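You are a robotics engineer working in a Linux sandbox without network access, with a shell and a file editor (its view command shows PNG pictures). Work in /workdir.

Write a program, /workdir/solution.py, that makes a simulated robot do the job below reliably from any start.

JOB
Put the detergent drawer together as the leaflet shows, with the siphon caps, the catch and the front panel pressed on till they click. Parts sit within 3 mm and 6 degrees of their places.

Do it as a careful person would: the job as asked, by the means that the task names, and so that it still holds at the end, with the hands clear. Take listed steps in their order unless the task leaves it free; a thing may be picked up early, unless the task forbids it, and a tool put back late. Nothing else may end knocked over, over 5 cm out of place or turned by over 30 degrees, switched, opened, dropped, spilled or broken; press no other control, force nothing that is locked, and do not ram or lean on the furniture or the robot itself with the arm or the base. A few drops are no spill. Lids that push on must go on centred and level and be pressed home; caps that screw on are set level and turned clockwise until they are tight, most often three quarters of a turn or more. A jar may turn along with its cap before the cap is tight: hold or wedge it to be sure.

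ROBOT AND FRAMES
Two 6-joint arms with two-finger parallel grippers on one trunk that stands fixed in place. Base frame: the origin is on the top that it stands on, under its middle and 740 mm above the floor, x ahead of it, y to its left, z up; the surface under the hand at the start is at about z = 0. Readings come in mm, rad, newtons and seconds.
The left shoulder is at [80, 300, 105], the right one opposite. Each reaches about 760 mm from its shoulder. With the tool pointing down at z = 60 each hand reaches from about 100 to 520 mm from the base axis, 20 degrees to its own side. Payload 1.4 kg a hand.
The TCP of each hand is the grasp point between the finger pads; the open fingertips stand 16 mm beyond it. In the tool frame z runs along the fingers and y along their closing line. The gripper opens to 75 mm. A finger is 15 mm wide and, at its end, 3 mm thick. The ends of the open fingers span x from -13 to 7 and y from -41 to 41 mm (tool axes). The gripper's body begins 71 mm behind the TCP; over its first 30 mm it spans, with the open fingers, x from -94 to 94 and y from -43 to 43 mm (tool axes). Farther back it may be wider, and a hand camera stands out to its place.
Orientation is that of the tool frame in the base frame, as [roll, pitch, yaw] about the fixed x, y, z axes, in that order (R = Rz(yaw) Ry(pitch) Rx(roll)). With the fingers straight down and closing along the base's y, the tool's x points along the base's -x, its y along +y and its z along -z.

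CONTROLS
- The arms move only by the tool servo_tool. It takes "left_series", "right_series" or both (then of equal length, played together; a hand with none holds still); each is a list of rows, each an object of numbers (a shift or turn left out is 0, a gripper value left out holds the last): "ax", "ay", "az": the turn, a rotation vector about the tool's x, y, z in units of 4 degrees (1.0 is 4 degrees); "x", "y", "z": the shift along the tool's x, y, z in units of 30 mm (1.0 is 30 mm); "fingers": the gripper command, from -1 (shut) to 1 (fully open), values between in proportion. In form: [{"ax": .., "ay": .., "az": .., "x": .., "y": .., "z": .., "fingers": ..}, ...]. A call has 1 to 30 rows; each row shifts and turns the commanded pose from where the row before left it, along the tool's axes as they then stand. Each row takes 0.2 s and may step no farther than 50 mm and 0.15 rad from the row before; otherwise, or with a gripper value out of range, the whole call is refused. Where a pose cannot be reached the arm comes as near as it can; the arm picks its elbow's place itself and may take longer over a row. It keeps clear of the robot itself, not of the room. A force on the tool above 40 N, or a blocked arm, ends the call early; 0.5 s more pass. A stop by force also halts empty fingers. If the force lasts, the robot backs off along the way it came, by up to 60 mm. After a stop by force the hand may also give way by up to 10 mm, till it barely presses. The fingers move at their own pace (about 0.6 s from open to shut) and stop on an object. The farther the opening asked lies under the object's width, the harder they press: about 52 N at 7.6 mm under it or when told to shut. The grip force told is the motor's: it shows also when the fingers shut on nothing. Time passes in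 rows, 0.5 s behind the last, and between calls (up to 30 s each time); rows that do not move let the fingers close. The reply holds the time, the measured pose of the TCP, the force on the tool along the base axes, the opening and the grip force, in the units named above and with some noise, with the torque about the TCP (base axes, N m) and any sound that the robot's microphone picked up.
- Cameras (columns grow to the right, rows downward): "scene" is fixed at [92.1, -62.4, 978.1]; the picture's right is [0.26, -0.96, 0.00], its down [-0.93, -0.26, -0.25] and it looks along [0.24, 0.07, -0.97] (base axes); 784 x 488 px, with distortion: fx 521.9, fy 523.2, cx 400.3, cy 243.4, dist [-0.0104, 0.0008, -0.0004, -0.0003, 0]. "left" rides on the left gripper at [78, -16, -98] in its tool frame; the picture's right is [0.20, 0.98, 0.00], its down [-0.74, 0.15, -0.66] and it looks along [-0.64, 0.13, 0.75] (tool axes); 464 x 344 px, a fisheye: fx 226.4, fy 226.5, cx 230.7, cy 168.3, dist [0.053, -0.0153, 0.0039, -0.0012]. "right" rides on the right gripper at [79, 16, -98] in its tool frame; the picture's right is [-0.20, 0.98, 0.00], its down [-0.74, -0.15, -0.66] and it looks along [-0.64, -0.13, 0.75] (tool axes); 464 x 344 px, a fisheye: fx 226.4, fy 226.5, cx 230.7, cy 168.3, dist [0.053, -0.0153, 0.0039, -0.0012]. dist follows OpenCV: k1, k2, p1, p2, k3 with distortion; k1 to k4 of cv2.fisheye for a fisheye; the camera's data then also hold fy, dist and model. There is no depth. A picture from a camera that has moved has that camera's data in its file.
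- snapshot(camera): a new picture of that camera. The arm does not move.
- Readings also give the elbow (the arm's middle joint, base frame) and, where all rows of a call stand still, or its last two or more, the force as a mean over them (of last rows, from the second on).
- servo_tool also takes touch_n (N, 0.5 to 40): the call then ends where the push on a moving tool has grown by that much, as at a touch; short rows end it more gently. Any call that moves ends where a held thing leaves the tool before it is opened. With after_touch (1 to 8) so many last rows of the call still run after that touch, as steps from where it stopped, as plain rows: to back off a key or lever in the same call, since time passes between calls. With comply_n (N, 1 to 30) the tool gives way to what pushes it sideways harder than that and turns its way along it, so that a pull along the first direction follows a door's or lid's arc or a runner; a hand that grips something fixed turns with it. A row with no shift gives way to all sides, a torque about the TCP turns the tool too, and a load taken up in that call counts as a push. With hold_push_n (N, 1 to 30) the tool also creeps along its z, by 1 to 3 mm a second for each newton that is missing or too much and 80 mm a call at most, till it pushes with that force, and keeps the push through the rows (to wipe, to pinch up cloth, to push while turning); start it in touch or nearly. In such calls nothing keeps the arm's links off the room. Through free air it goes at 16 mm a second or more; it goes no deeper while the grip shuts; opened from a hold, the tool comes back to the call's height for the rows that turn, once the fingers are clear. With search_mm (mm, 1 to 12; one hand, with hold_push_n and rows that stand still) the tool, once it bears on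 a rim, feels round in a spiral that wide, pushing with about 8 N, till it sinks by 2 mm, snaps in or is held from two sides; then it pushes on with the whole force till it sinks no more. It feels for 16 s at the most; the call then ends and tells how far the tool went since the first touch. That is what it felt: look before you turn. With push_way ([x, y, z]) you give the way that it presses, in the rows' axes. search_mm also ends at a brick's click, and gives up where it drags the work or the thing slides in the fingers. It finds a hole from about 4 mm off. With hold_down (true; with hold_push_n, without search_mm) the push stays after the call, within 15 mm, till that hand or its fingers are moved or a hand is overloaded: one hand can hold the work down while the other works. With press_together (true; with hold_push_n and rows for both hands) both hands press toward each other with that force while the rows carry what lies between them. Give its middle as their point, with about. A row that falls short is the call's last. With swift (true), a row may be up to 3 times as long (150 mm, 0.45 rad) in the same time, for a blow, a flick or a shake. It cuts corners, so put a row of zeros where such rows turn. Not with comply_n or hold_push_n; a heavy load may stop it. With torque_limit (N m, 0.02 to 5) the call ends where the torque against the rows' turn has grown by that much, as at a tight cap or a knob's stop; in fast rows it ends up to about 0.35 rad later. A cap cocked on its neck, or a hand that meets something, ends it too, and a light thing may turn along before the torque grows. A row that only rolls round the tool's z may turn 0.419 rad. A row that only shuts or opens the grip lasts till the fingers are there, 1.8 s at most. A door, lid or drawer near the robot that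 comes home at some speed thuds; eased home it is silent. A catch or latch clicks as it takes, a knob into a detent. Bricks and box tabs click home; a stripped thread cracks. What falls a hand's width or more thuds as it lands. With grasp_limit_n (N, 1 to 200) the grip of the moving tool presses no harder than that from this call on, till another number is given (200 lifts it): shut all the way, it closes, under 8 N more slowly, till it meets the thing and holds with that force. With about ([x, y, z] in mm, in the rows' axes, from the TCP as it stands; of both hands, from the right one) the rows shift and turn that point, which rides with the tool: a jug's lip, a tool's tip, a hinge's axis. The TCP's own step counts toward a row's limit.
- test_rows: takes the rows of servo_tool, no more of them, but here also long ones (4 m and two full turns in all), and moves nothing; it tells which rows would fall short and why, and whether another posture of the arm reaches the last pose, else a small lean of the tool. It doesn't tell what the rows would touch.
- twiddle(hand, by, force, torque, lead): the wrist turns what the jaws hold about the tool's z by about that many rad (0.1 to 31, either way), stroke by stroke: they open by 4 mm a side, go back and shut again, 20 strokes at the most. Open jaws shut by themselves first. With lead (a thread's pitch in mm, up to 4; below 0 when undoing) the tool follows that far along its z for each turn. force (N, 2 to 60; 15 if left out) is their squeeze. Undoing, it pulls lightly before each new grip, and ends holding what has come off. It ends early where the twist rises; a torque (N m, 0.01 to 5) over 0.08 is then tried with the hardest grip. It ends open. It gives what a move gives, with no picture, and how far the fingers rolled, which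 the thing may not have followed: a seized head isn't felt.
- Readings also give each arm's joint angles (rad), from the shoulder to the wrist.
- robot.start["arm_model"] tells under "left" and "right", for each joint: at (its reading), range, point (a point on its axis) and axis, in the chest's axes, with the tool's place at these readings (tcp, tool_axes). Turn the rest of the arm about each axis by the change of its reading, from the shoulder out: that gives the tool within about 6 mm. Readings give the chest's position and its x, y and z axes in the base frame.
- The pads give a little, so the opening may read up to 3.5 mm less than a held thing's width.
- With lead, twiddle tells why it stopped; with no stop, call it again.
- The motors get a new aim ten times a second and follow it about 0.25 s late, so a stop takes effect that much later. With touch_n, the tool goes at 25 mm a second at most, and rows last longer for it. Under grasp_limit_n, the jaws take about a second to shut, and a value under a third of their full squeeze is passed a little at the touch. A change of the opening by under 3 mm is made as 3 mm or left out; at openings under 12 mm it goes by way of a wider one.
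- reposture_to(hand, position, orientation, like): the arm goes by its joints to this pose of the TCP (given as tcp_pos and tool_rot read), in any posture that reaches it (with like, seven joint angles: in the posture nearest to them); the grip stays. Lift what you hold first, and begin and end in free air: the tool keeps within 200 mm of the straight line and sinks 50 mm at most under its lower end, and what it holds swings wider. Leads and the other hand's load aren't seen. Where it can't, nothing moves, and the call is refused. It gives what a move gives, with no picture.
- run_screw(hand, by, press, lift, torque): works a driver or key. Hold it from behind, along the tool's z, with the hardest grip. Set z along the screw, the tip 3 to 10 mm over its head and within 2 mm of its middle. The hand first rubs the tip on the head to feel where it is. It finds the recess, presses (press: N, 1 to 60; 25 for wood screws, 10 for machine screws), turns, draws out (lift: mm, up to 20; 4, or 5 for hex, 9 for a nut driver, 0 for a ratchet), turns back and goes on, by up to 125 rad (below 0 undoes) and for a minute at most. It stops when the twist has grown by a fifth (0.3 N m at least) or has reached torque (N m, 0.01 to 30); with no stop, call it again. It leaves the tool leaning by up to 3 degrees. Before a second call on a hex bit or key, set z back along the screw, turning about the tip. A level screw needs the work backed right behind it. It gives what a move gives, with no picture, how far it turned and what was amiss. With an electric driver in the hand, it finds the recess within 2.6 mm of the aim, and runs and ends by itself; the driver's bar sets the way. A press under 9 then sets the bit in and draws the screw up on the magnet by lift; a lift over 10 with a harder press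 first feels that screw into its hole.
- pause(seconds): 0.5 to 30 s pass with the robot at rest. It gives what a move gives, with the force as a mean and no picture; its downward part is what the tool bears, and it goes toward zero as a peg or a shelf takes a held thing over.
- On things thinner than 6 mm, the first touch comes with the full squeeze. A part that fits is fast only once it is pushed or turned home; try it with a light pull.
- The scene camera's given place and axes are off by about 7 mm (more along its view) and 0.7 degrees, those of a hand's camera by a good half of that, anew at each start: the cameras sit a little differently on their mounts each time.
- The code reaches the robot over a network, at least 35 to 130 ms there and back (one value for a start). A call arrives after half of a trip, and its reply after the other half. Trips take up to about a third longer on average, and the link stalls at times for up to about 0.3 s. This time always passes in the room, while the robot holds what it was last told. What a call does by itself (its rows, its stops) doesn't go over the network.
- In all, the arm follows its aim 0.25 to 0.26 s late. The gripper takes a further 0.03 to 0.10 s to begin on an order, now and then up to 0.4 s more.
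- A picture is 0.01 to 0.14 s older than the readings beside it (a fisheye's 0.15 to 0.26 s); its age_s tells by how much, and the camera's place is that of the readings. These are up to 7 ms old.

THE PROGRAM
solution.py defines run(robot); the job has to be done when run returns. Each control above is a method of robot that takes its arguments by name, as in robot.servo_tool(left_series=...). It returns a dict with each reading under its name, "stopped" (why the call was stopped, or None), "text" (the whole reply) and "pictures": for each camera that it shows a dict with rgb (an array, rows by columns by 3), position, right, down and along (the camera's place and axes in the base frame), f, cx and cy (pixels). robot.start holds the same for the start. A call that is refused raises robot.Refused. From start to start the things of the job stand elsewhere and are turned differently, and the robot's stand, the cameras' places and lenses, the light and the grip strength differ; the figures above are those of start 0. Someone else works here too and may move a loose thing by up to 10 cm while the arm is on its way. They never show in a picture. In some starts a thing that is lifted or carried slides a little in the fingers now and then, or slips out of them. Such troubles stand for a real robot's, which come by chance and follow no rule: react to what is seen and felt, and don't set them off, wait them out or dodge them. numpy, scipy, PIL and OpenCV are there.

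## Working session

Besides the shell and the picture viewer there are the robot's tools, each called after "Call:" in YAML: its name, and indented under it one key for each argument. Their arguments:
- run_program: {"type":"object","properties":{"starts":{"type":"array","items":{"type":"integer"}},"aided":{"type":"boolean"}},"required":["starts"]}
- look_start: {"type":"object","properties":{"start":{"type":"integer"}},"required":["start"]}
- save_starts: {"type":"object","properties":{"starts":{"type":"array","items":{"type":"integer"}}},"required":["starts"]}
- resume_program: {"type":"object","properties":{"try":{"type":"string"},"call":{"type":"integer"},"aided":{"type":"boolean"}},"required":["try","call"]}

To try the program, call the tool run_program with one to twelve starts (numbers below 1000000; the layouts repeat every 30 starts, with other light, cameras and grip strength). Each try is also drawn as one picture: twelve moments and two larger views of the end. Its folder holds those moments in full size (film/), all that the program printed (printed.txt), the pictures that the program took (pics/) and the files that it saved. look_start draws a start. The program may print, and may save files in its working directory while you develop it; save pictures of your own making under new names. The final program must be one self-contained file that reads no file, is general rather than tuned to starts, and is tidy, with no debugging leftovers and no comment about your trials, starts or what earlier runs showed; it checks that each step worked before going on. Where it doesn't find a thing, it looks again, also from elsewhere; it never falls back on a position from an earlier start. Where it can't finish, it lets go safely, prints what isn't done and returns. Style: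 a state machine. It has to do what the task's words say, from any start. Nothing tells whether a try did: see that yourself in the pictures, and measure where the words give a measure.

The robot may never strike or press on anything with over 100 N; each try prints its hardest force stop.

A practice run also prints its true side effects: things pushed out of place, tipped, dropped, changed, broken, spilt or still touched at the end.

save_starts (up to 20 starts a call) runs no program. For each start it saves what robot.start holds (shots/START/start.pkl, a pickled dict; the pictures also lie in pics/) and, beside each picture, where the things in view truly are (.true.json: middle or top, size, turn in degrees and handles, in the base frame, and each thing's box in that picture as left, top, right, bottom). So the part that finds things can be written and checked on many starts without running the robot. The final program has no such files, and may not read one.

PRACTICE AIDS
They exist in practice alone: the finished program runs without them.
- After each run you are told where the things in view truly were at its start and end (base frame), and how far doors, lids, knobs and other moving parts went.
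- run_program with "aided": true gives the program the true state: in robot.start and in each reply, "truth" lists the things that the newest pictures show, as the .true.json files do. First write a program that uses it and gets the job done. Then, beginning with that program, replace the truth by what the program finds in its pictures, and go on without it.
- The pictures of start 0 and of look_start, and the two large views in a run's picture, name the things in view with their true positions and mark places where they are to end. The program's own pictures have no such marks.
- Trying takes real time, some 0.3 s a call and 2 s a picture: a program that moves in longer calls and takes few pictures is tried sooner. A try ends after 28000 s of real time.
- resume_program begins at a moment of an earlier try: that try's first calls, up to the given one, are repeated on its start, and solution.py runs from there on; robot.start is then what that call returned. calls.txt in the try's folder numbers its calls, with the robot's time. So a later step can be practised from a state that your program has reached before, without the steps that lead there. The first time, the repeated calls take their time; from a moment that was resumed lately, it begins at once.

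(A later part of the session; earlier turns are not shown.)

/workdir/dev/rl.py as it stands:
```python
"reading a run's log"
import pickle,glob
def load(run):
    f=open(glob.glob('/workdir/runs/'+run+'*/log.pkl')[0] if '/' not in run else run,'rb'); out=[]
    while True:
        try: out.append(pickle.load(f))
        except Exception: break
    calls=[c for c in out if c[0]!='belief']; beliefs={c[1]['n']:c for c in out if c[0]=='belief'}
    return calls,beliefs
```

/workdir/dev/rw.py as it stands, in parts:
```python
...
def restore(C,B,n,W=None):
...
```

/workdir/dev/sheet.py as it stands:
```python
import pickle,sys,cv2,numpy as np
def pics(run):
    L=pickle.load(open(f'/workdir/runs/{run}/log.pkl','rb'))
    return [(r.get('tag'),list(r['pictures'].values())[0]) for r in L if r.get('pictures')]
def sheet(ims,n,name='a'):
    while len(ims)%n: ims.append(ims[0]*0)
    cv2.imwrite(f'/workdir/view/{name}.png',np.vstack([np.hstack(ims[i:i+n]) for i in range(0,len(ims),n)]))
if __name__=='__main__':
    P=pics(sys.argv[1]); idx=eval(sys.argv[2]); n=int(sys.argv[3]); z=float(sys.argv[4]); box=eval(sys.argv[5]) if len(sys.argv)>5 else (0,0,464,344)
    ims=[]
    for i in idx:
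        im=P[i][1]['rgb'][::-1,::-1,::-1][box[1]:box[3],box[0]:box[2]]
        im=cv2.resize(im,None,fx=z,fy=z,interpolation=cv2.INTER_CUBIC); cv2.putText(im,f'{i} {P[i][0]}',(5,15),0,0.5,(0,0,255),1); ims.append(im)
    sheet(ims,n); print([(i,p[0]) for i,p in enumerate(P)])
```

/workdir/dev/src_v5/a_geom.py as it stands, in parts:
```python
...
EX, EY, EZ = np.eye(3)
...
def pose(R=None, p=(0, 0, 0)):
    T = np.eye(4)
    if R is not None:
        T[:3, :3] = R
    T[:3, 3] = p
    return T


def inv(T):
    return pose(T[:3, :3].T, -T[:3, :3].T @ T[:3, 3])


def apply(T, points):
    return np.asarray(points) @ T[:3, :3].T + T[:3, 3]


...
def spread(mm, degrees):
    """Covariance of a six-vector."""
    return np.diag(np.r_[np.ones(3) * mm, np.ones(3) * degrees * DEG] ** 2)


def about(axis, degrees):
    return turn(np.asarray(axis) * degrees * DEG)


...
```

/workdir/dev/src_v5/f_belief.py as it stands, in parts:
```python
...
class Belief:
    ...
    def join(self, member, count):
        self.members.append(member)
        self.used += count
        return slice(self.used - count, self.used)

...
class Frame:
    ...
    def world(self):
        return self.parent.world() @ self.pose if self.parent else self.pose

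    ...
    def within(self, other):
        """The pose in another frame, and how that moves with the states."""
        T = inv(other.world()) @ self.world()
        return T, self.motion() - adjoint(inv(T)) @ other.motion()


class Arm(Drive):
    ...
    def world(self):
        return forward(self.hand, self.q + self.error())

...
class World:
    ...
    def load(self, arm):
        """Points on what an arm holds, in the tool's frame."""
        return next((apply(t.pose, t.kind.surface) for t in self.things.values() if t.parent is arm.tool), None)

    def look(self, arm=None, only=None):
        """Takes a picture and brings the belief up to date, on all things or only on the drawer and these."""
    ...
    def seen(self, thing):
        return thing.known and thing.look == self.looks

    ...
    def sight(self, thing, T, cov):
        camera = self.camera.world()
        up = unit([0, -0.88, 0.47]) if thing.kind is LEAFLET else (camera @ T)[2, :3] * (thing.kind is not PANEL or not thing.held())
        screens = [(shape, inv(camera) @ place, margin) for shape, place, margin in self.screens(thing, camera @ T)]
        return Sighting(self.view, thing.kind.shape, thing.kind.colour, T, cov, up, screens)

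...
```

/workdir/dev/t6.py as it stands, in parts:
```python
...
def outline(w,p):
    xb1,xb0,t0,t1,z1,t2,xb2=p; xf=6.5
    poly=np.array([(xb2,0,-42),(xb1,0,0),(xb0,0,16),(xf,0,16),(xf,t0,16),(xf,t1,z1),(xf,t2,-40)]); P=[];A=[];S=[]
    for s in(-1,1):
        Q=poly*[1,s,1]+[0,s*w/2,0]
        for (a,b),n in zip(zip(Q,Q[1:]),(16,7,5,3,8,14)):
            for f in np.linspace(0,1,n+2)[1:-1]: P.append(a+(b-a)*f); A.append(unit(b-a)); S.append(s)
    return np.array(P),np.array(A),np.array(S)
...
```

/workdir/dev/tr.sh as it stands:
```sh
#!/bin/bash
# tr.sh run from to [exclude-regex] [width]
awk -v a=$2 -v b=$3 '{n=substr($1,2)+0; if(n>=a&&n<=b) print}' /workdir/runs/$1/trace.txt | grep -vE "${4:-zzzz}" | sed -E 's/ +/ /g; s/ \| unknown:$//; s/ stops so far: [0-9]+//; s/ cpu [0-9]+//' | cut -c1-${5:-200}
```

```bash
cd /workdir; ls runs | tail -80 | tr '\n' ' '; echo; ls runs/*/log.pkl | wc -l; ls runs/*/log.pkl | tr '\n' ' '; echo; ls -la dev/surveys; cat dev/mksurv.py; cat dev/lib.py; cat dev/truthw.py; df -h /workdir | tail -1; du -sh runs
```

```text
005_start17 006_start25 007_start27 008_start1 009_start30 009_start37 009_start38 009_start43 010_start30 010_start60 011_start30 011_start60 012_start0 012_start1 012_start23 013_start0 014_start0 015_start0 016_start100 016_start101 016_start102 016_start103 016_start104 016_start105 016_start106 016_start107 016_start108 016_start109 016_start110 016_start111 017_start120 017_start121 017_start122 017_start123 017_start124 017_start125 017_start126 017_start127 017_start128 017_start129 017_start130 017_start131 018_start132 018_start133 018_start134 018_start135 018_start136 018_start137 018_start138 018_start139 018_start140 018_start141 018_start142 018_start143 019_start144 019_start145 019_start146 019_start147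 019_start148 019_start149 019_start150 019_start151 019_start152 019_start153 019_start154 019_start155 020_start150 021_start150 022_start156 022_start157 022_start158 022_start159 022_start160 022_start161 022_start162 022_start163 022_start164 022_start165 022_start166 022_start167 
26
runs/004_start17/log.pkl runs/005_start17/log.pkl runs/006_start25/log.pkl runs/007_start27/log.pkl runs/009_start30/log.pkl runs/009_start37/log.pkl runs/009_start38/log.pkl runs/009_start43/log.pkl runs/011_start30/log.pkl runs/011_start60/log.pkl runs/014_start0/log.pkl runs/019_start145/log.pkl runs/020_start150/log.pkl runs/021_start150/log.pkl runs/022_start156/log.pkl runs/022_start157/log.pkl runs/022_start158/log.pkl runs/022_start159/log.pkl runs/022_start160/log.pkl runs/022_start161/log.pkl runs/022_start162/log.pkl runs/022_start163/log.pkl runs/022_start164/log.pkl runs/022_start165/log.pkl runs/022_start166/log.pkl runs/022_start167/log.pkl 
total 91736
drwxr-xr-x 2 agent agent    4096 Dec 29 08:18 .
drwxr-xr-x 8 agent agent    4096 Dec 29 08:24 ..
-rw-r--r-- 1 agent agent 7223529 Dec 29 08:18 019_start145.pkl
-rw-r--r-- 1 agent agent 7223540 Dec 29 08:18 022_start156.pkl
-rw-r--r-- 1 agent agent 7223487 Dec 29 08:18 022_start157.pkl
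-rw-r--r-- 1 agent agent 7223646 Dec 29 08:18 022_start158.pkl
-rw-r--r-- 1 agent agent 7223160 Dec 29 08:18 022_start159.pkl
-rw-r--r-- 1 agent agent 7223955 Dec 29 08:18 022_start160.pkl
-rw-r--r-- 1 agent agent 7222996 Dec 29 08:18 022_start161.pkl
-rw-r--r-- 1 agent agent 7223524 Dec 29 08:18 022_start162.pkl
-rw-r--r-- 1 agent agent 7224277 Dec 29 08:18 022_start163.pkl
-rw-r--r-- 1 agent agent 7223298 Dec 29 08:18 022_start164.pkl
-rw-r--r-- 1 agent agent 7223970 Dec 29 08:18 022_start165.pkl
-rw-r--r-- 1 agent agent 7223695 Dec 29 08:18 022_start166.pkl
-rw-r--r-- 1 agent agent 7223952 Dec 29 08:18 022_start167.pkl
import sys,glob,pickle
for d in sorted(sum([glob.glob('/workdir/runs/%s/log.pkl'%p) for p in sys.argv[1:]],[])):
    f=open(d,'rb'); out=open('/workdir/dev/surveys/%s.pkl'%d.split('/')[-2],'wb'); n=0
    while n<=12:
        c=pickle.load(f); pickle.dump(c,out); n+=c[0]!='belief'
import pickle,time,sys,json,glob,os
for f in sorted(glob.glob('/workdir/src/*.py')): exec(compile(open(f).read(),f,'exec'))
np.set_printoptions(linewidth=200,suppress=True,precision=2)
from sheet import sheet
def overlay(W,z=2):
    v=W.view; im=cv2.resize(v.rgb[:,:,::-1],None,fx=z,fy=z,interpolation=cv2.INTER_CUBIC)
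    for t in W.known():
        T=t.within(W.camera)[0]
        try: o=Outline(v,t.kind.shape,t.kind.colour,T,t.world()[2,:3],[(a,inv(W.camera.world())@b,c) for a,b,c in W.screens(t,t.world())])
        except Exception as e: continue
        for u in o.uv: cv2.circle(im,tuple(int(a) for a in((u+.5)*z-.5)*16),10,(0,255,0) if W.seen(t) else (0,0,255),-1,cv2.LINE_AA,4)
    return im[::-1,::-1].copy() if v.fisheye else im
NAMES={'drawer':'detergent drawer','leaflet':'detergent drawer leaflet','panel':'drawer front panel','basket':'tablet basket','catch':'release catch','gate':'liquid gate','first cap':'siphon cap','second cap':'siphon cap'}
def versus(W,truth):
    out=[]
    for n,t in W.things.items():
        c=[x for x in truth if x['name']==NAMES.get(n,n)]
        if not t.known: out.append(n+':?'); continue
        if not c: continue
        m=t.middle(); x=min(c,key=lambda x:np.linalg.norm(m-x['centre'])); tilt=np.degrees(np.arccos(np.clip(t.world()[2,2],-1,1)))
        out.append(f"{n}:{np.linalg.norm((m-x['centre'])[:2]):.0f}"+('' if abs(tilt-x['tilt'])<10 else ' TILT')+f"({t.score:.2f}{'*' if W.seen(t) else ''})")
    return ' '.join(out)
"a World filled from the true poses of a layout"
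from lib import *
from cam import truth,start
def true_pose(kind,x):
    if kind is LEAFLET: R=about(EZ,x['yaw']); return pose(R,np.r_[x['centre'][:2],0]-R@[0,96,0])
    if kind is GATE: R=about(EZ,x['yaw']); return pose(R,np.r_[x['centre'][:2],6])
    rest=kind.rests[1 if x['tilt']>45 else 0]
    return pose(about(EZ,x['yaw']),np.r_[x['centre'][:2],0])@rest
def layout(s):
    TR=truth(s); out={}
    for n,kind in {"drawer": DRAWER, "leaflet": LEAFLET, "panel": PANEL, "softener cup": SOFTENER, "bleach cup": BLEACH,"basket": BASKET, "catch": CATCH, "gate": GATE, "first cap": CAP, "second cap": CAP}.items():
        c=[x for x in TR if x['name']==NAMES.get(n,n)]
        if n=='second cap': c=c[1:]
        if c: out[n]=true_pose(kind,c[0])
    if 'gate' in out: out['stand']=shifted(out['gate'],[0,0,-6])
    return out
def make(s):
    class R: start=globals()['start'](s)
    W=World(R())
    for n,T in layout(s).items():
        if n=='gate': W.gate.known=True
        else: W.things[n].lay(T,1,1)
    return W
/dev/vda        252G  7.7G   74G  10% /
5.2G	runs
```

```bash
cd /workdir/dev; cat > facing2.py <<'E'
from rw import *
FL=pose(None,(0,-9.8,0))@pose(about(EZ,180))@pose(None,(0,9.8,0))
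for r in sys.argv[1:]:
    C,B=load(r); W=None; out=[]
    for n in sorted(B):
        d=B[n][2]['things']['panel']
        if d[0]['fitted']: break
        x=[x for x in C[n][2].get('truth',[]) if x['name']=='drawer front panel']
        if d[1] or not d[0]['known'] or not x or x[0]['tilt']>10: continue
        W,arm,only=restore(C,B,n,W); t=W.things['panel']; W.look(arm,[t])
        if not W.seen(t) or t.world()[2,2]<.9: continue
        T,sl=t.within(W.camera); wrong=abs((np.degrees(np.arctan2(t.world()[1,0],t.world()[0,0]))-x[0]['yaw']+180)%360-180)>90
        cov=sl@W.belief.cov@sl.T+spread([5,2,.3],[.2,.2,1]); ss=[]
        tot=lambda s:(s.match-.4)@s.outline.weight if s.length else -99
        for S in (np.eye(4),FL)[::-1 if wrong else 1]:
            ss.append(max((W.sight(t,T@S@pose(None,(k,0,0)),cov) for k in (0,-12,12,-24,24)),key=tot))
        eye=inv(ss[0].pose)[:3,3]-[0,-9.8,72]
        def part(s,f):
            if not s.length: return '  -  '
            p=s.outline.point; i=f(p)
            if i.sum()<4: return '    -    '
            return '%.2f/%4.0f'%(np.average(s.match[i],weights=s.outline.weight[i]),s.outline.weight[i].sum())
        hook=lambda p:(p[:,1]>1.5)&(np.abs(p[:,0])>62); ledge=lambda p:(p[:,1]>1.5)&(np.abs(p[:,0])<62)
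        out.append('%3d%s%s eye y%+4.0f x%4.0f z%4.0f  true %.2f h %s l %s  false %.2f h %s l %s  tot %+.1f  shift %.0f %.0f'%(n,'h' if arm else 's','F' if wrong else ' ',eye[1],abs(eye[0]),eye[2],ss[0].score,part(ss[0],hook),part(ss[0],ledge),ss[1].score,part(ss[1],hook),part(ss[1],ledge),tot(ss[0])-tot(ss[1]),*[np.linalg.norm(apply(s.pose,[0,-9.8,36])-apply(T,[0,-9.8,36])) for s in ss]))
    print(r); print('\n'.join(out),flush=True); del C,B
E
(python3 facing2.py 022_start156 022_start157 022_start158 022_start159 022_start160 022_start161 > /tmp/f1.txt 2>&1 &) ; python3 facing2.py 022_start162 022_start163 022_start164 022_start165 022_start166 019_start145 020_start150 > /tmp/f2.txt 2>&1; sleep 5; cat /tmp/f1.txt /tmp/f2.txt
```

```text
022_start156
  5h  eye y+208 x 794 z 308  true 0.54 h 0.51/  13 l 0.19/   8  false 0.77 h 0.03/   4 l     -      tot +0.3  shift 2 1
  7h  eye y +32 x 444 z 295  true 0.67 h 0.61/  18 l 0.36/  16  false 0.64 h 0.03/  11 l 0.49/  12  tot +8.3  shift 0 1
 12s  eye y -57 x 857 z 814  true 0.62 h 0.53/  15 l 0.13/  17  false 0.48 h 0.05/  24 l 0.02/  23  tot +15.7  shift 1 2
 14h  eye y +18 x  50 z 155  true 0.83 h 0.67/  30 l 0.90/  65  false 0.77 h 0.02/  15 l 0.80/  45  tot +19.7  shift 0 2
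 17h  eye y +14 x  49 z 142  true 0.78 h 0.73/  33 l 0.76/  48  false 0.49 h 0.01/  22 l 0.00/  48  tot +55.8  shift 0 0
 19h  eye y +15 x  52 z 120  true 0.64 h 0.56/  30 l 0.82/  68  false 0.62 h 0.01/  13 l 0.81/  48  tot +26.8  shift 1 25
022_start157
 86h  eye y+160 x  59 z  46  true 0.69 h 0.77/  66 l 0.58/  68  false 0.83 h     -     l     -      tot +34.7  shift 0 0
 88h  eye y -20 x  74 z 135  true 0.73 h 0.80/  16 l 0.58/  44  false 0.44 h 0.01/  32 l 0.00/  65  tot +53.0  shift 0 0
 91h  eye y -20 x  76 z 123  true 0.80 h 0.46/  13 l 0.80/  44  false 0.46 h 0.01/  35 l 0.00/  65  tot +60.4  shift 0 0
 93h  eye y -17 x  78 z 120  true 0.69 h 0.72/  15 l 0.61/  44  false 0.40 h 0.01/  28 l 0.00/  65  tot +51.7  shift 0 0
 95h  eye y -17 x  78 z  99  true 0.73 h 0.49/  13 l     -      false 0.41 h 0.01/  33 l 0.00/  66  tot +46.6  shift 0 1
022_start158
 60h  eye y+164 x  57 z  45  true 0.53 h 0.69/  61 l 0.28/  68  false 0.83 h     -     l     -      tot +12.0  shift 0 0
 65h  eye y -24 x  94 z 136  true 0.76 h 0.11/   5 l 0.90/  40  false 0.48 h 0.05/  21 l 0.01/  56  tot +36.2  shift 20 1
 68h  eye y +19 x  49 z 150  true 0.68 h 0.51/  37 l 0.61/  66  false 0.59 h 0.02/  16 l 0.41/  45  tot +29.6  shift 0 1
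 71h  eye y +20 x  48 z 137  true 0.71 h 0.56/  26 l 0.78/  67  false 0.63 h 0.03/  16 l 0.63/  46  tot +25.9  shift 0 1
 73h  eye y +19 x  50 z 115  true 0.51 h 0.58/  27 l 0.64/  69  false 0.38 h 0.04/  12 l     -      tot +24.4  shift 0 26
022_start159
 54h  eye y+169 x  52 z  40  true 0.55 h 0.69/  56 l 0.28/  68  false 0.80 h     -     l     -      tot +8.1  shift 1 5
 56h  eye y -14 x 109 z 113  true 0.57 h 0.41/  17 l 0.28/  40  false 0.42 h 0.00/  28 l 0.00/  59  tot +30.6  shift 0 1
 59h  eye y -19 x 109 z 101  true 0.81 h 0.57/  14 l     -      false 0.47 h 0.01/  20 l 0.00/  60  tot +35.4  shift 0 2
 61h  eye y -19 x 110 z  76  true 0.54 h 0.80/   6 l     -      false 0.24 h 0.09/  20 l 0.50/  63  tot +47.1  shift 0 20
022_start160
 12s  eye y-269 x 374 z 663  true 0.97 h 0.79/   4 l     -      false 0.61 h 0.12/  28 l 0.44/  38  tot +13.5  shift 5 3
 16h  eye y -25 x  88 z 165  true 0.53 h 0.18/  15 l 0.41/  40  false 0.36 h 0.02/  35 l 0.01/  59  tot +32.3  shift 1 1
 18h  eye y -16 x 105 z 110  true 0.61 h 0.30/  14 l 0.57/  40  false 0.40 h 0.02/  21 l 0.00/  60  tot +34.6  shift 0 1
 21h  eye y -16 x 106 z  99  true 0.66 h 0.43/  14 l     -      false 0.39 h 0.04/  21 l 0.01/  61  tot +36.0  shift 0 1
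 23h  eye y -13 x 108 z  74  true 0.19 h 0.07/  15 l     -      false 0.11 h 0.00/  31 l 0.00/  43  tot +23.3  shift 3 2
022_start161
105h  eye y+167 x  86 z  56  true 0.59 h 0.56/  53 l 0.25/  63  false 0.92 h     -     l     -      tot -2.6  shift 0 1
107h  eye y -20 x 104 z 114  true 0.82 h 0.65/  13 l     -      false 0.47 h 0.03/  32 l 0.01/  60  tot +40.0  shift 0 1
110h  eye y -19 x 108 z 102  true 0.79 h 0.62/  14 l     -      false 0.45 h 0.02/  24 l 0.01/  60  tot +39.5  shift 0 0
112h  eye y -18 x 110 z 100  true 0.77 h 0.55/  14 l     -      false 0.43 h 0.02/  22 l 0.01/  60  tot +39.2  shift 0 2
114h  eye y -17 x 111 z  75  true 0.60 h 0.72/  13 l     -      false 0.32 h 0.02/  28 l 0.02/  58  tot +42.0  shift 0 0
022_start162
114h  eye y+161 x  60 z  52  true 0.69 h 0.57/  65 l 0.55/  68  false 0.89 h     -     l     -      tot +18.6  shift 0 0
121h  eye y -13 x  79 z  99  true 0.58 h 0.42/  16 l 0.60/  44  false 0.33 h 0.02/  33 l 0.00/  47  tot +47.7  shift 0 1
022_start163
115h  eye y+158 x  56 z  45  true 0.60 h 0.73/  66 l 0.39/  69  false 0.77 h     -     l     -      tot +22.9  shift 0 0
118h  eye y +19 x 116 z  74  true 0.75 h 0.40/  25 l 0.89/  56  false 0.78 h 0.51/   6 l     -      tot +30.2  shift 0 10
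121h  eye y +16 x 115 z  68  true 0.74 h 0.21/  15 l 0.89/  56  false 0.75 h     -     l     -      tot +28.8  shift 0 1
123h  eye y +18 x 116 z  65  true 0.71 h 0.26/  20 l 0.90/  56  false 0.71 h     -     l     -      tot +30.8  shift 0 8
125h  eye y +17 x 118 z  41  true 0.60 h 0.55/  34 l 0.90/  50  false 0.47 h 0.03/   8 l     -      tot +37.5  shift 0 0
022_start164
  7hF eye y +66 x 219 z 295  true 0.69 h 0.54/  24 l 0.39/  32  false 0.79 h 0.09/   9 l     -      tot +2.1  shift 27 28
 12sF eye y-389 x1146 z1263  true 0.88 h 0.54/   6 l     -      false 0.71 h 0.11/  16 l 0.72/  17  tot +1.7  shift 14 14
 14hF eye y +18 x 105 z 116  true 0.57 h 0.43/  26 l 0.72/  60  false 0.81 h 0.02/  10 l     -      tot -9.7  shift 24 13
 17hF eye y +15 x 108 z 113  true 0.52 h 0.49/  29 l 0.45/  59  false 0.81 h 0.01/  10 l     -      tot -17.6  shift 16 0
 19hF eye y +16 x 104 z 110  true 0.51 h 0.08/  21 l 0.03/  60  false 0.80 h 0.00/  10 l     -      tot -34.1  shift 4 1
 21hF eye y +19 x  89 z 113  true 0.38 h 0.26/  18 l 0.88/  60  false 0.89 h 0.08/   5 l     -      tot -38.9  shift 3 1
 24hF eye y +19 x  88 z 104  true 0.38 h 0.39/  19 l 0.89/  59  false 0.90 h 0.06/   5 l     -      tot -39.5  shift 4 0
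 26hF eye y +20 x  95 z  68  true 0.33 h 0.36/  21 l 0.86/  62  false 0.86 h     -     l     -      tot -39.1  shift 11 4
 29hF eye y +20 x  86 z  97  true 0.39 h 0.14/  25 l 0.89/  60  false 0.89 h 0.05/   5 l     -      tot -41.9  shift 3 1
 31hF eye y +16 x  56 z  76  true 0.50 h 0.02/  16 l 0.03/  51  false 0.89 h 0.03/   3 l     -      tot -42.8  shift 28 1
 43h  eye y -28 x  90 z 171  true 0.70 h 0.41/  11 l 0.65/  38  false 0.42 h 0.01/  34 l 0.09/  57  tot +44.0  shift 1 1
 45h  eye y -15 x 105 z 112  true 0.55 h 0.37/  15 l 0.44/  40  false 0.36 h 0.01/  18 l 0.01/  61  tot +29.1  shift 2 2
 48h  eye y -16 x  88 z 100  true 0.44 h 0.10/   5 l     -      false 0.23 h 0.00/  21 l 0.00/  44  tot +27.1  shift 17 2
103hF eye y+163 x  56 z  46  true 0.57 h 0.68/  65 l 0.28/  68  false 0.88 h     -     l     -      tot +13.0  shift 0 0
105h  eye y -18 x  77 z 136  true 0.58 h 0.67/  16 l 0.17/  43  false 0.42 h 0.00/  32 l 0.01/  64  tot +35.1  shift 0 1
107h  eye y -16 x 106 z 114  true 0.71 h 0.61/  14 l 0.57/  40  false 0.46 h 0.01/  21 l 0.00/  60  tot +43.8  shift 0 0
110h  eye y -17 x 103 z 100  true 0.82 h 0.67/  13 l     -      false 0.47 h 0.00/  18 l 0.01/  61  tot +40.6  shift 0 0
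112h  eye y -16 x 106 z  77  true 0.75 h 0.90/  11 l     -      false 0.39 h 0.01/  29 l 0.00/  60  tot +48.6  shift 0 0
022_start165
 36h  eye y+164 x  58 z  49  true 0.74 h 0.77/  65 l 0.59/  68  false 0.90 h     -     l     -      tot +36.0  shift 0 0
 38h  eye y -14 x  78 z 138  true 0.56 h 0.58/  21 l 0.24/  45  false 0.40 h 0.03/  33 l 0.01/  64  tot +41.0  shift 0 0
 41h  eye y -15 x  77 z 124  true 0.57 h 0.69/  17 l 0.25/  44  false 0.39 h 0.04/  32 l 0.01/  65  tot +39.7  shift 0 0
 43h  eye y -15 x  80 z 123  true 0.58 h 0.47/  17 l 0.35/  44  false 0.39 h 0.03/  33 l 0.01/  64  tot +38.8  shift 0 0
 45h  eye y -16 x  80 z 101  true 0.79 h 0.66/  14 l     -      false 0.43 h 0.02/  35 l 0.01/  65  tot +49.5  shift 0 0
022_start166
 60h  eye y+165 x  51 z  49  true 0.62 h 0.66/  65 l 0.41/  69  false 0.85 h     -     l     -      tot +6.9  shift 0 0
 62h  eye y -23 x  80 z 138  true 0.72 h 0.54/  15 l 0.75/  43  false 0.37 h 0.06/  24 l 0.11/  65  tot +71.1  shift 0 15
 65h  eye y -22 x  83 z 125  true 0.72 h 0.71/  13 l     -      false 0.34 h 0.05/  26 l 0.36/  64  tot +59.2  shift 0 1
 67h  eye y -23 x  85 z 101  true 0.51 h 0.30/   8 l     -      false 0.53 h 0.07/  14 l 0.79/  68  tot +4.8  shift 0 19
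019_start145
 37h  eye y -22 x 109 z 116  true 0.84 h 0.59/  14 l     -      false 0.48 h 0.02/  34 l 0.01/  59  tot +48.9  shift 0 0
 40h  eye y -18 x 105 z 103  true 0.82 h 0.43/  13 l     -      false 0.49 h 0.01/  21 l 0.01/  60  tot +36.2  shift 0 0
 42h  eye y -18 x 108 z  76  true 0.68 h 0.96/   4 l     -      false 0.24 h 0.10/  34 l 0.33/  59  tot +59.7  shift 0 3
020_start150
```

```bash
cd /workdir/dev; sed -e "s/FL=.*/FL=pose(None,(0,0,36))@pose(about(EY,180))@pose(None,(0,0,-36))/" -e "s/x\[0\]\['tilt'\]>10/x[0]['tilt']<80/" -e "s/t.world()\[2,2\]<.9/t.world()[2,1]<.9/" -e "s/spread(\[5,2,.3\],\[.2,.2,1\])/spread([5,.3,2],[.2,1,.2])/" -e "s/for n in sorted(B):/for n in sorted(B)[:9]:/" facing2.py > facing3.py
(python3 facing3.py 022_start157 022_start158 022_start159 022_start160 022_start161 > /tmp/f1.txt 2>&1 &) ; python3 facing3.py 022_start162 022_start163 022_start165 022_start166 019_start145 > /tmp/f2.txt 2>&1; sleep 5; cat /tmp/f1.txt /tmp/f2.txt
```

```text
022_start157
  5h  eye y+356 x 470 z 548  true 0.61 h 0.79/  21 l 0.34/  22  false 0.31 h 0.35/  22 l 0.22/  22  tot +17.6  shift 1 3
  7h  eye y+361 x 185 z 284  true 0.71 h 0.84/  35 l 0.42/  38  false 0.44 h 0.38/  37 l 0.03/  37  tot +30.7  shift 0 1
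 12s  eye y+828 x 234 z-222  true 0.71 h 0.70/  46 l 0.61/  44  false 0.40 h 0.29/  45 l 0.03/  44  tot +44.2  shift 2 2
 17h  eye y+216 x  86 z  -2  true 0.89 h 0.84/  84 l 0.89/  81  false 0.35 h 0.38/  87 l 0.01/  79  tot +124.7  shift 0 1
 20h  eye y+161 x  91 z   2  true 0.88 h 0.88/  96 l 0.94/  91  false 0.33 h 0.42/  98 l 0.03/  78  tot +133.5  shift 0 0
022_start158
  5h  eye y+359 x 295 z-133  true 0.57 h 0.71/  44 l 0.03/  34  false 0.38 h 0.38/  43 l 0.03/  34  tot +20.1  shift 1 1
  7h  eye y+370 x  55 z  45  true 0.85 h 0.78/  35 l 0.84/  56  false 0.40 h 0.30/  50 l 0.02/  30  tot +54.3  shift 0 0
 10h  eye y+357 x  32 z  41  true 0.78 h 0.68/  60 l 0.70/  56  false 0.44 h 0.29/  61 l 0.03/  56  tot +61.7  shift 0 1
 12s  eye y+861 x 543 z-558  true 0.68 h 0.73/  36 l 0.21/  10  false 0.43 h 0.56/  18 l 0.01/  23  tot +16.2  shift 2 2
 14h  eye y+234 x  54 z -29  true 0.88 h 0.82/  89 l 0.89/  50  false 0.52 h 0.38/  90 l 0.01/  65  tot +89.6  shift 1 0
 17h  eye y+173 x  53 z -30  true 0.88 h 0.85/  95 l 0.94/  81  false 0.43 h 0.29/  78 l 0.00/  92  tot +141.7  shift 0 0
 19h  eye y+158 x  54 z -30  true 0.86 h 0.85/ 102 l 0.91/  82  false 0.41 h 0.35/  86 l 0.00/  94  tot +138.4  shift 0 0
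022_start159
  4h  eye y+360 x  62 z 168  true 0.80 h 0.77/  46 l 0.65/  48  false 0.44 h 0.24/  48 l 0.02/  47  tot +54.8  shift 0 0
  5h  eye y+376 x  56 z-547  true 0.59 h 0.50/  26 l 0.42/  33  false 0.40 h 0.24/  25 l 0.03/  34  tot +20.5  shift 2 2
  7h  eye y+358 x 115 z-200  true 0.70 h 0.80/  23 l 0.49/  42  false 0.38 h 0.38/  22 l 0.00/  45  tot +32.2  shift 1 1
 10h  eye y+365 x 118 z-218  true 0.64 h 0.75/  44 l 0.28/  46  false 0.46 h 0.48/  34 l 0.01/  47  tot +25.6  shift 1 0
 12s  eye y+981 x 430 z-894  true 0.69 h 0.69/  35 l 0.46/  38  false 0.45 h 0.38/  34 l 0.03/  38  tot +27.7  shift 1 1
 14h  eye y+218 x  88 z   6  true 0.90 h 0.86/  82 l 0.91/  79  false 0.36 h 0.40/  86 l 0.02/  77  tot +114.3  shift 0 0
 17h  eye y+165 x  92 z   8  true 0.81 h 0.72/  95 l 0.95/  90  false 0.26 h 0.30/  97 l 0.01/  76  tot +134.3  shift 0 0
 19h  eye y+146 x  93 z   9  true 0.76 h 0.62/  98 l 0.95/  91  false 0.28 h 0.33/  99 l 0.00/  74  tot +115.8  shift 0 0
022_start160

022_start161
  4h  eye y+380 x 122 z -41  true 0.75 h 0.73/  28 l 0.52/  47  false 0.52 h 0.40/  37 l 0.03/  47  tot +31.6  shift 1 3
  5h  eye y+375 x 544 z 300  true 0.66 h 0.76/  27 l 0.37/  21  false 0.33 h 0.29/  28 l 0.03/  21  tot +21.4  shift 3 2
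  7h  eye y+370 x 244 z  18  true 0.70 h 0.83/  46 l 0.29/  39  false 0.40 h 0.43/  46 l 0.01/  39  tot +34.5  shift 0 0
 12s  eye y+962 x 353 z-124  true 0.81 h 0.78/  58 l 0.74/  53  false 0.45 h 0.31/  57 l 0.04/  53  tot +65.8  shift 1 2
 14h  eye y+209 x  54 z-102  true 0.85 h 0.83/  97 l 0.73/  77  false 0.47 h 0.40/  91 l 0.03/  88  tot +102.8  shift 0 0
 17h  eye y+164 x  55 z -99  true 0.81 h 0.73/ 108 l 0.82/  81  false 0.37 h 0.26/ 106 l 0.03/  94  tot +129.9  shift 0 0
 19h  eye y+146 x  55 z -99  true 0.80 h 0.77/ 109 l 0.81/  80  false 0.36 h 0.28/ 109 l 0.02/  93  tot +130.8  shift 0 0
022_start162
  5h  eye y+377 x 575 z 441  true 0.61 h 0.70/  11 l 0.30/   8  false 0.40 h 0.73/  12 l 0.06/  14  tot +5.1  shift 1 24
  7h  eye y+362 x 249 z 227  true 0.62 h 0.80/  38 l 0.18/  36  false 0.38 h 0.32/  39 l 0.03/  35  tot +26.5  shift 0 1
 12s  eye y+829 x 394 z 727  true 0.83 h 0.84/  40 l 0.70/  45  false 0.44 h 0.41/  41 l 0.02/  45  tot +49.2  shift 1 2
 16h  eye y+269 x 222 z  53  true 0.79 h 0.82/  38 l 0.74/  37  false 0.42 h 0.39/  59 l 0.14/   8  tot +34.6  shift 1 2
022_start163
  4h  eye y+354 x  15 z-291  true 0.63 h 0.57/  44 l 0.51/  45  false 0.39 h 0.22/  42 l 0.03/  46  tot +36.4  shift 0 1
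  5h  eye y+352 x  85 z 435  true 0.72 h 0.82/  25 l 0.46/  36  false 0.39 h 0.31/  26 l 0.03/  35  tot +28.7  shift 0 1
  7h  eye y+352 x  64 z  76  true 0.81 h 0.78/  55 l 0.67/  52  false 0.45 h 0.34/  57 l 0.01/  51  tot +59.5  shift 0 1
 10h  eye y+351 x  59 z  99  true 0.79 h 0.73/  26 l 0.75/  54  false 0.38 h 0.18/  39 l 0.01/  40  tot +50.0  shift 0 1
 12s  eye y+1052 x 130 z 195  true 0.79 h 0.86/  43 l 0.74/  43  false 0.40 h 0.39/  43 l 0.02/  43  tot +51.8  shift 1 1
 14h  eye y+212 x  92 z  10  true 0.87 h 0.87/  83 l 0.85/  80  false 0.34 h 0.42/  87 l 0.02/  77  tot +111.3  shift 0 1
 17h  eye y+160 x  92 z   9  true 0.87 h 0.86/  96 l 0.92/  90  false 0.35 h 0.43/  97 l 0.04/  75  tot +124.3  shift 0 0
 19h  eye y+157 x  94 z   7  true 0.83 h 0.76/  96 l 0.91/  90  false 0.35 h 0.42/  98 l 0.03/  75  tot +116.5  shift 0 0
022_start165
 14h  eye y+197 x  93 z -87  true 0.83 h 0.80/  87 l 0.93/  80  false 0.29 h 0.33/  82 l 0.02/  82  tot +123.4  shift 0 0
 16h  eye y+225 x  66 z -46  true 0.90 h 0.88/  84 l 0.88/  59  false 0.52 h 0.40/  90 l 0.02/  71  tot +99.4  shift 0 0
 19h  eye y+174 x  57 z -24  true 0.88 h 0.89/ 107 l 0.92/  76  false 0.44 h 0.38/  98 l 0.03/  89  tot +141.4  shift 0 0
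022_start166
  5h  eye y+376 x 768 z 279  true 0.67 h 0.76/  23 l 0.33/  13  false 0.34 h 0.33/  23 l 0.05/  13  tot +15.2  shift 5 2
  7h  eye y+366 x 419 z  68  true 0.59 h 0.79/  37 l 0.12/  26  false 0.33 h 0.29/  37 l 0.04/  27  tot +23.9  shift 2 2
 12s  eye y+373 x1046 z-280  true 0.56 h 0.46/  51 l 0.43/  21  false 0.32 h 0.30/  50 l 0.11/  22  tot +20.0  shift 9 7
 14h  eye y+228 x  95 z -24  true 0.78 h 0.78/  81 l 0.71/  74  false 0.40 h 0.32/  80 l 0.03/  57  tot +90.9  shift 0 0
 17h  eye y+175 x  96 z -27  true 0.74 h 0.58/  92 l 0.79/  87  false 0.39 h 0.29/  92 l 0.03/  69  tot +96.3  shift 0 0
 19h  eye y+157 x  92 z -27  true 0.80 h 0.73/  98 l 0.85/  91  false 0.41 h 0.31/  95 l 0.04/  74  tot +116.2  shift 0 0
019_start145
  4h  eye y+355 x  11 z-278  true 0.58 h 0.49/  46 l 0.39/  46  false 0.40 h 0.19/  43 l 0.02/  47  tot +28.0  shift 0 2
  5h  eye y+361 x 351 z 359  true 0.68 h 0.79/  29 l 0.43/  29  false 0.37 h 0.32/  30 l 0.03/  29  tot +26.8  shift 3 1
  7h  eye y+357 x  74 z  90  true 0.83 h 0.72/  51 l 0.75/  52  false 0.46 h 0.29/  53 l 0.00/  51  tot +60.8  shift 0 1
 10h  eye y+356 x  81 z 116  true 0.87 h 0.88/  24 l 0.65/   8  false 0.53 h 0.27/  25 l 0.12/   4  tot +17.9  shift 1 1
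 14h  eye y+227 x  93 z -36  true 0.88 h 0.87/  79 l 0.85/  42  false 0.44 h 0.40/  66 l 0.01/  57  tot +86.5  shift 0 0
 17h  eye y+178 x  88 z -25  true 0.83 h 0.78/  95 l 0.91/  55  false 0.35 h 0.13/  92 l 0.02/  73  tot +117.4  shift 0 1
 19h  eye y+158 x  90 z -27  true 0.85 h 0.81/  96 l 0.95/  59  false 0.36 h 0.27/  95 l 0.00/  78  tot +123.2  shift 0 0
```

```bash
cd /workdir/runs; grep -H "\] lose" 01[6-9]_*/printed.txt | sed 's/\/printed.txt:/ /' | awk '{print $1,$2,$5,$6}' | tr '\n' ';'; echo; grep -H -E "\] (lose|DROP)" 022_*/printed.txt | sed 's/\/printed.txt:/ /' | awk '{print substr($1,10),$2,$4,$5}' | tr '\n' ';'; echo; cat ../dev/seq.py; cat ../dev/t.sh; cat ../dev/guard.py
```

```text
017_start121 [328 bleach cup;017_start128 [22 panel cpu;018_start133 [292 softener cup;018_start134 [152 catch cpu;018_start142 [23 panel cpu;018_start143 [23 panel cpu;019_start150 [302 first cap;
156 [126 DROP gate;156 [128 lose gate;156 [316 DROP first;156 [318 lose first;157 [24 DROP panel;157 [26 lose panel;157 [38 lose panel;157 [235 DROP gate;157 [237 lose gate;157 [411 DROP first;157 [413 lose first;157 [496 DROP second;157 [498 lose second;158 [21 DROP panel;158 [23 lose panel;158 [35 lose panel;158 [167 DROP gate;158 [169 lose gate;158 [254 DROP basket;158 [256 lose basket;158 [379 DROP first;158 [381 lose first;158 [526 DROP second;158 [528 lose second;159 [175 DROP gate;159 [177 lose gate;159 [340 DROP softener;159 [342 lose softener;160 [66 DROP catch;160 [68 lose catch;160 [185 DROP gate;160 [187 lose gate;160 [348 DROP softener;160 [350 lose softener;161 [45 lose panel;161 [161 DROP catch;161 [163 lose catch;161 [343 DROP gate;161 [345 lose gate;161 [472 DROP bleach;161 [474 lose bleach;161 [566 DROP softener;161 [568 lose softener;161 [620 DROP first;161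 [622 lose first;162 [66 DROP panel;162 [68 lose panel;162 [216 DROP catch;162 [218 lose catch;162 [337 DROP gate;162 [339 lose gate;163 [25 DROP panel;163 [27 lose panel;163 [41 lose panel;163 [53 lose panel;163 [89 lose panel;163 [317 DROP bleach;163 [319 lose bleach;163 [378 DROP softener;163 [380 lose softener;164 [33 lose panel;164 [53 DROP panel;164 [55 lose panel;164 [74 lose panel;164 [187 DROP catch;164 [189 lose catch;164 [303 DROP gate;164 [305 lose gate;164 [389 DROP basket;164 [391 lose basket;164 [512 DROP softener;164 [514 lose softener;165 [226 DROP gate;165 [228 lose gate;165 [346 DROP bleach;165 [348 lose bleach;165 [624 DROP softener;165 [626 lose softener;165 [681 DROP first;165 [683 lose first;166 [308 lose softener;166 [324 DROP softener;166 [326 lose softener;166 [387 DROP first;166 [389 lose first;167 [121 DROP gate;167 [123 lose gate;167 [256 DROP bleach;167 [258 lose bleach;167 [385 DROP first;167 [387 lose first;
"seq.py run: the states of a run, compressed"
import sys,re,glob
for run in sys.argv[1:]:
  for d in sorted(glob.glob('/workdir/runs/'+run)):
    out=[];part=None;last=None
    for l in open(d+'/trace.txt'):
        m=re.match(r'\[(\d+) \d+s\] (\w+) (.*?) ?cpu',l)
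        if 'nohelper' in l: out.append('NH')
        if 'NO ROUTE' in l: out.append('NR')
        p=re.match(r'\[(\d+) \d+s\] plan .* (left|right) w (\d+) .* ([+-]\d+) ([+-]\d+) .*(final|\])$',l.strip())
        if p: out.append('<%s%s %s %s%s>'%(p[2][0],p[3],p[4],p[5],'F' if p[6]=='final' else ''))
        if not m: continue
        n,s,pt=m.groups()
        if s in('next_step','reach','release','carry','grip','accept'): continue
        if pt!=part: out.append('\n  %s:'%pt.upper()); part=pt
        if s==last and s=='enter': out[-1]+='+'
        else: out.append({'plan':'P'+n,'straddle':'g','back_off':'BO','watch':'w','enter':'e','lower':'l','press':'p','check':'c','set_down':'sd','start_over':'SO','hook':'h','find_ribs':'rib'}.get(s,s.upper()+n))
        last=s
    print(d.split('/')[-1],' '.join(out))
#!/bin/bash
# t.sh run from to [exclude]: short trace
dev/tr.sh $1 $2 $3 "${4:-look|truth}" 400 | sed -E 's/ sd \[[^]]*\]//; s/ lead \[[^]]*\]//; s/ inhand $//; s/^\[([0-9]+) [0-9]+s\]/\1/; s/servo //; s/ rows / /; s/; the commanded.*//; s/, the hardest at.*//; s/, / /g; s/\[ /[/g' | cut -c1-${5:-170}


# ---- development only: watchdog
import faulthandler as _fh, time as _time, sys as _sys
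_inner_run = run
class _Guarded:
    def __init__(s, robot, limit):
        s._r, s._end = robot, _time.time() + limit
        s.start, s.Refused = robot.start, robot.Refused
    def __getattr__(s, name):
        def call(**k):
            if _time.time() > s._end: raise SystemExit('watchdog: whole run too long')
            _fh.dump_traceback_later(400, exit=True, file=_sys.__stderr__)
            r = getattr(s._r, name)(**k)
            _fh.dump_traceback_later(150, exit=True, file=_sys.__stderr__)
            return r
        return call
def run(robot):
    _fh.dump_traceback_later(150, exit=True, file=_sys.__stderr__)
    try: _inner_run(_Guarded(robot, globals().get('LIMIT', 600)))
    finally: _fh.cancel_dump_traceback_later()
```

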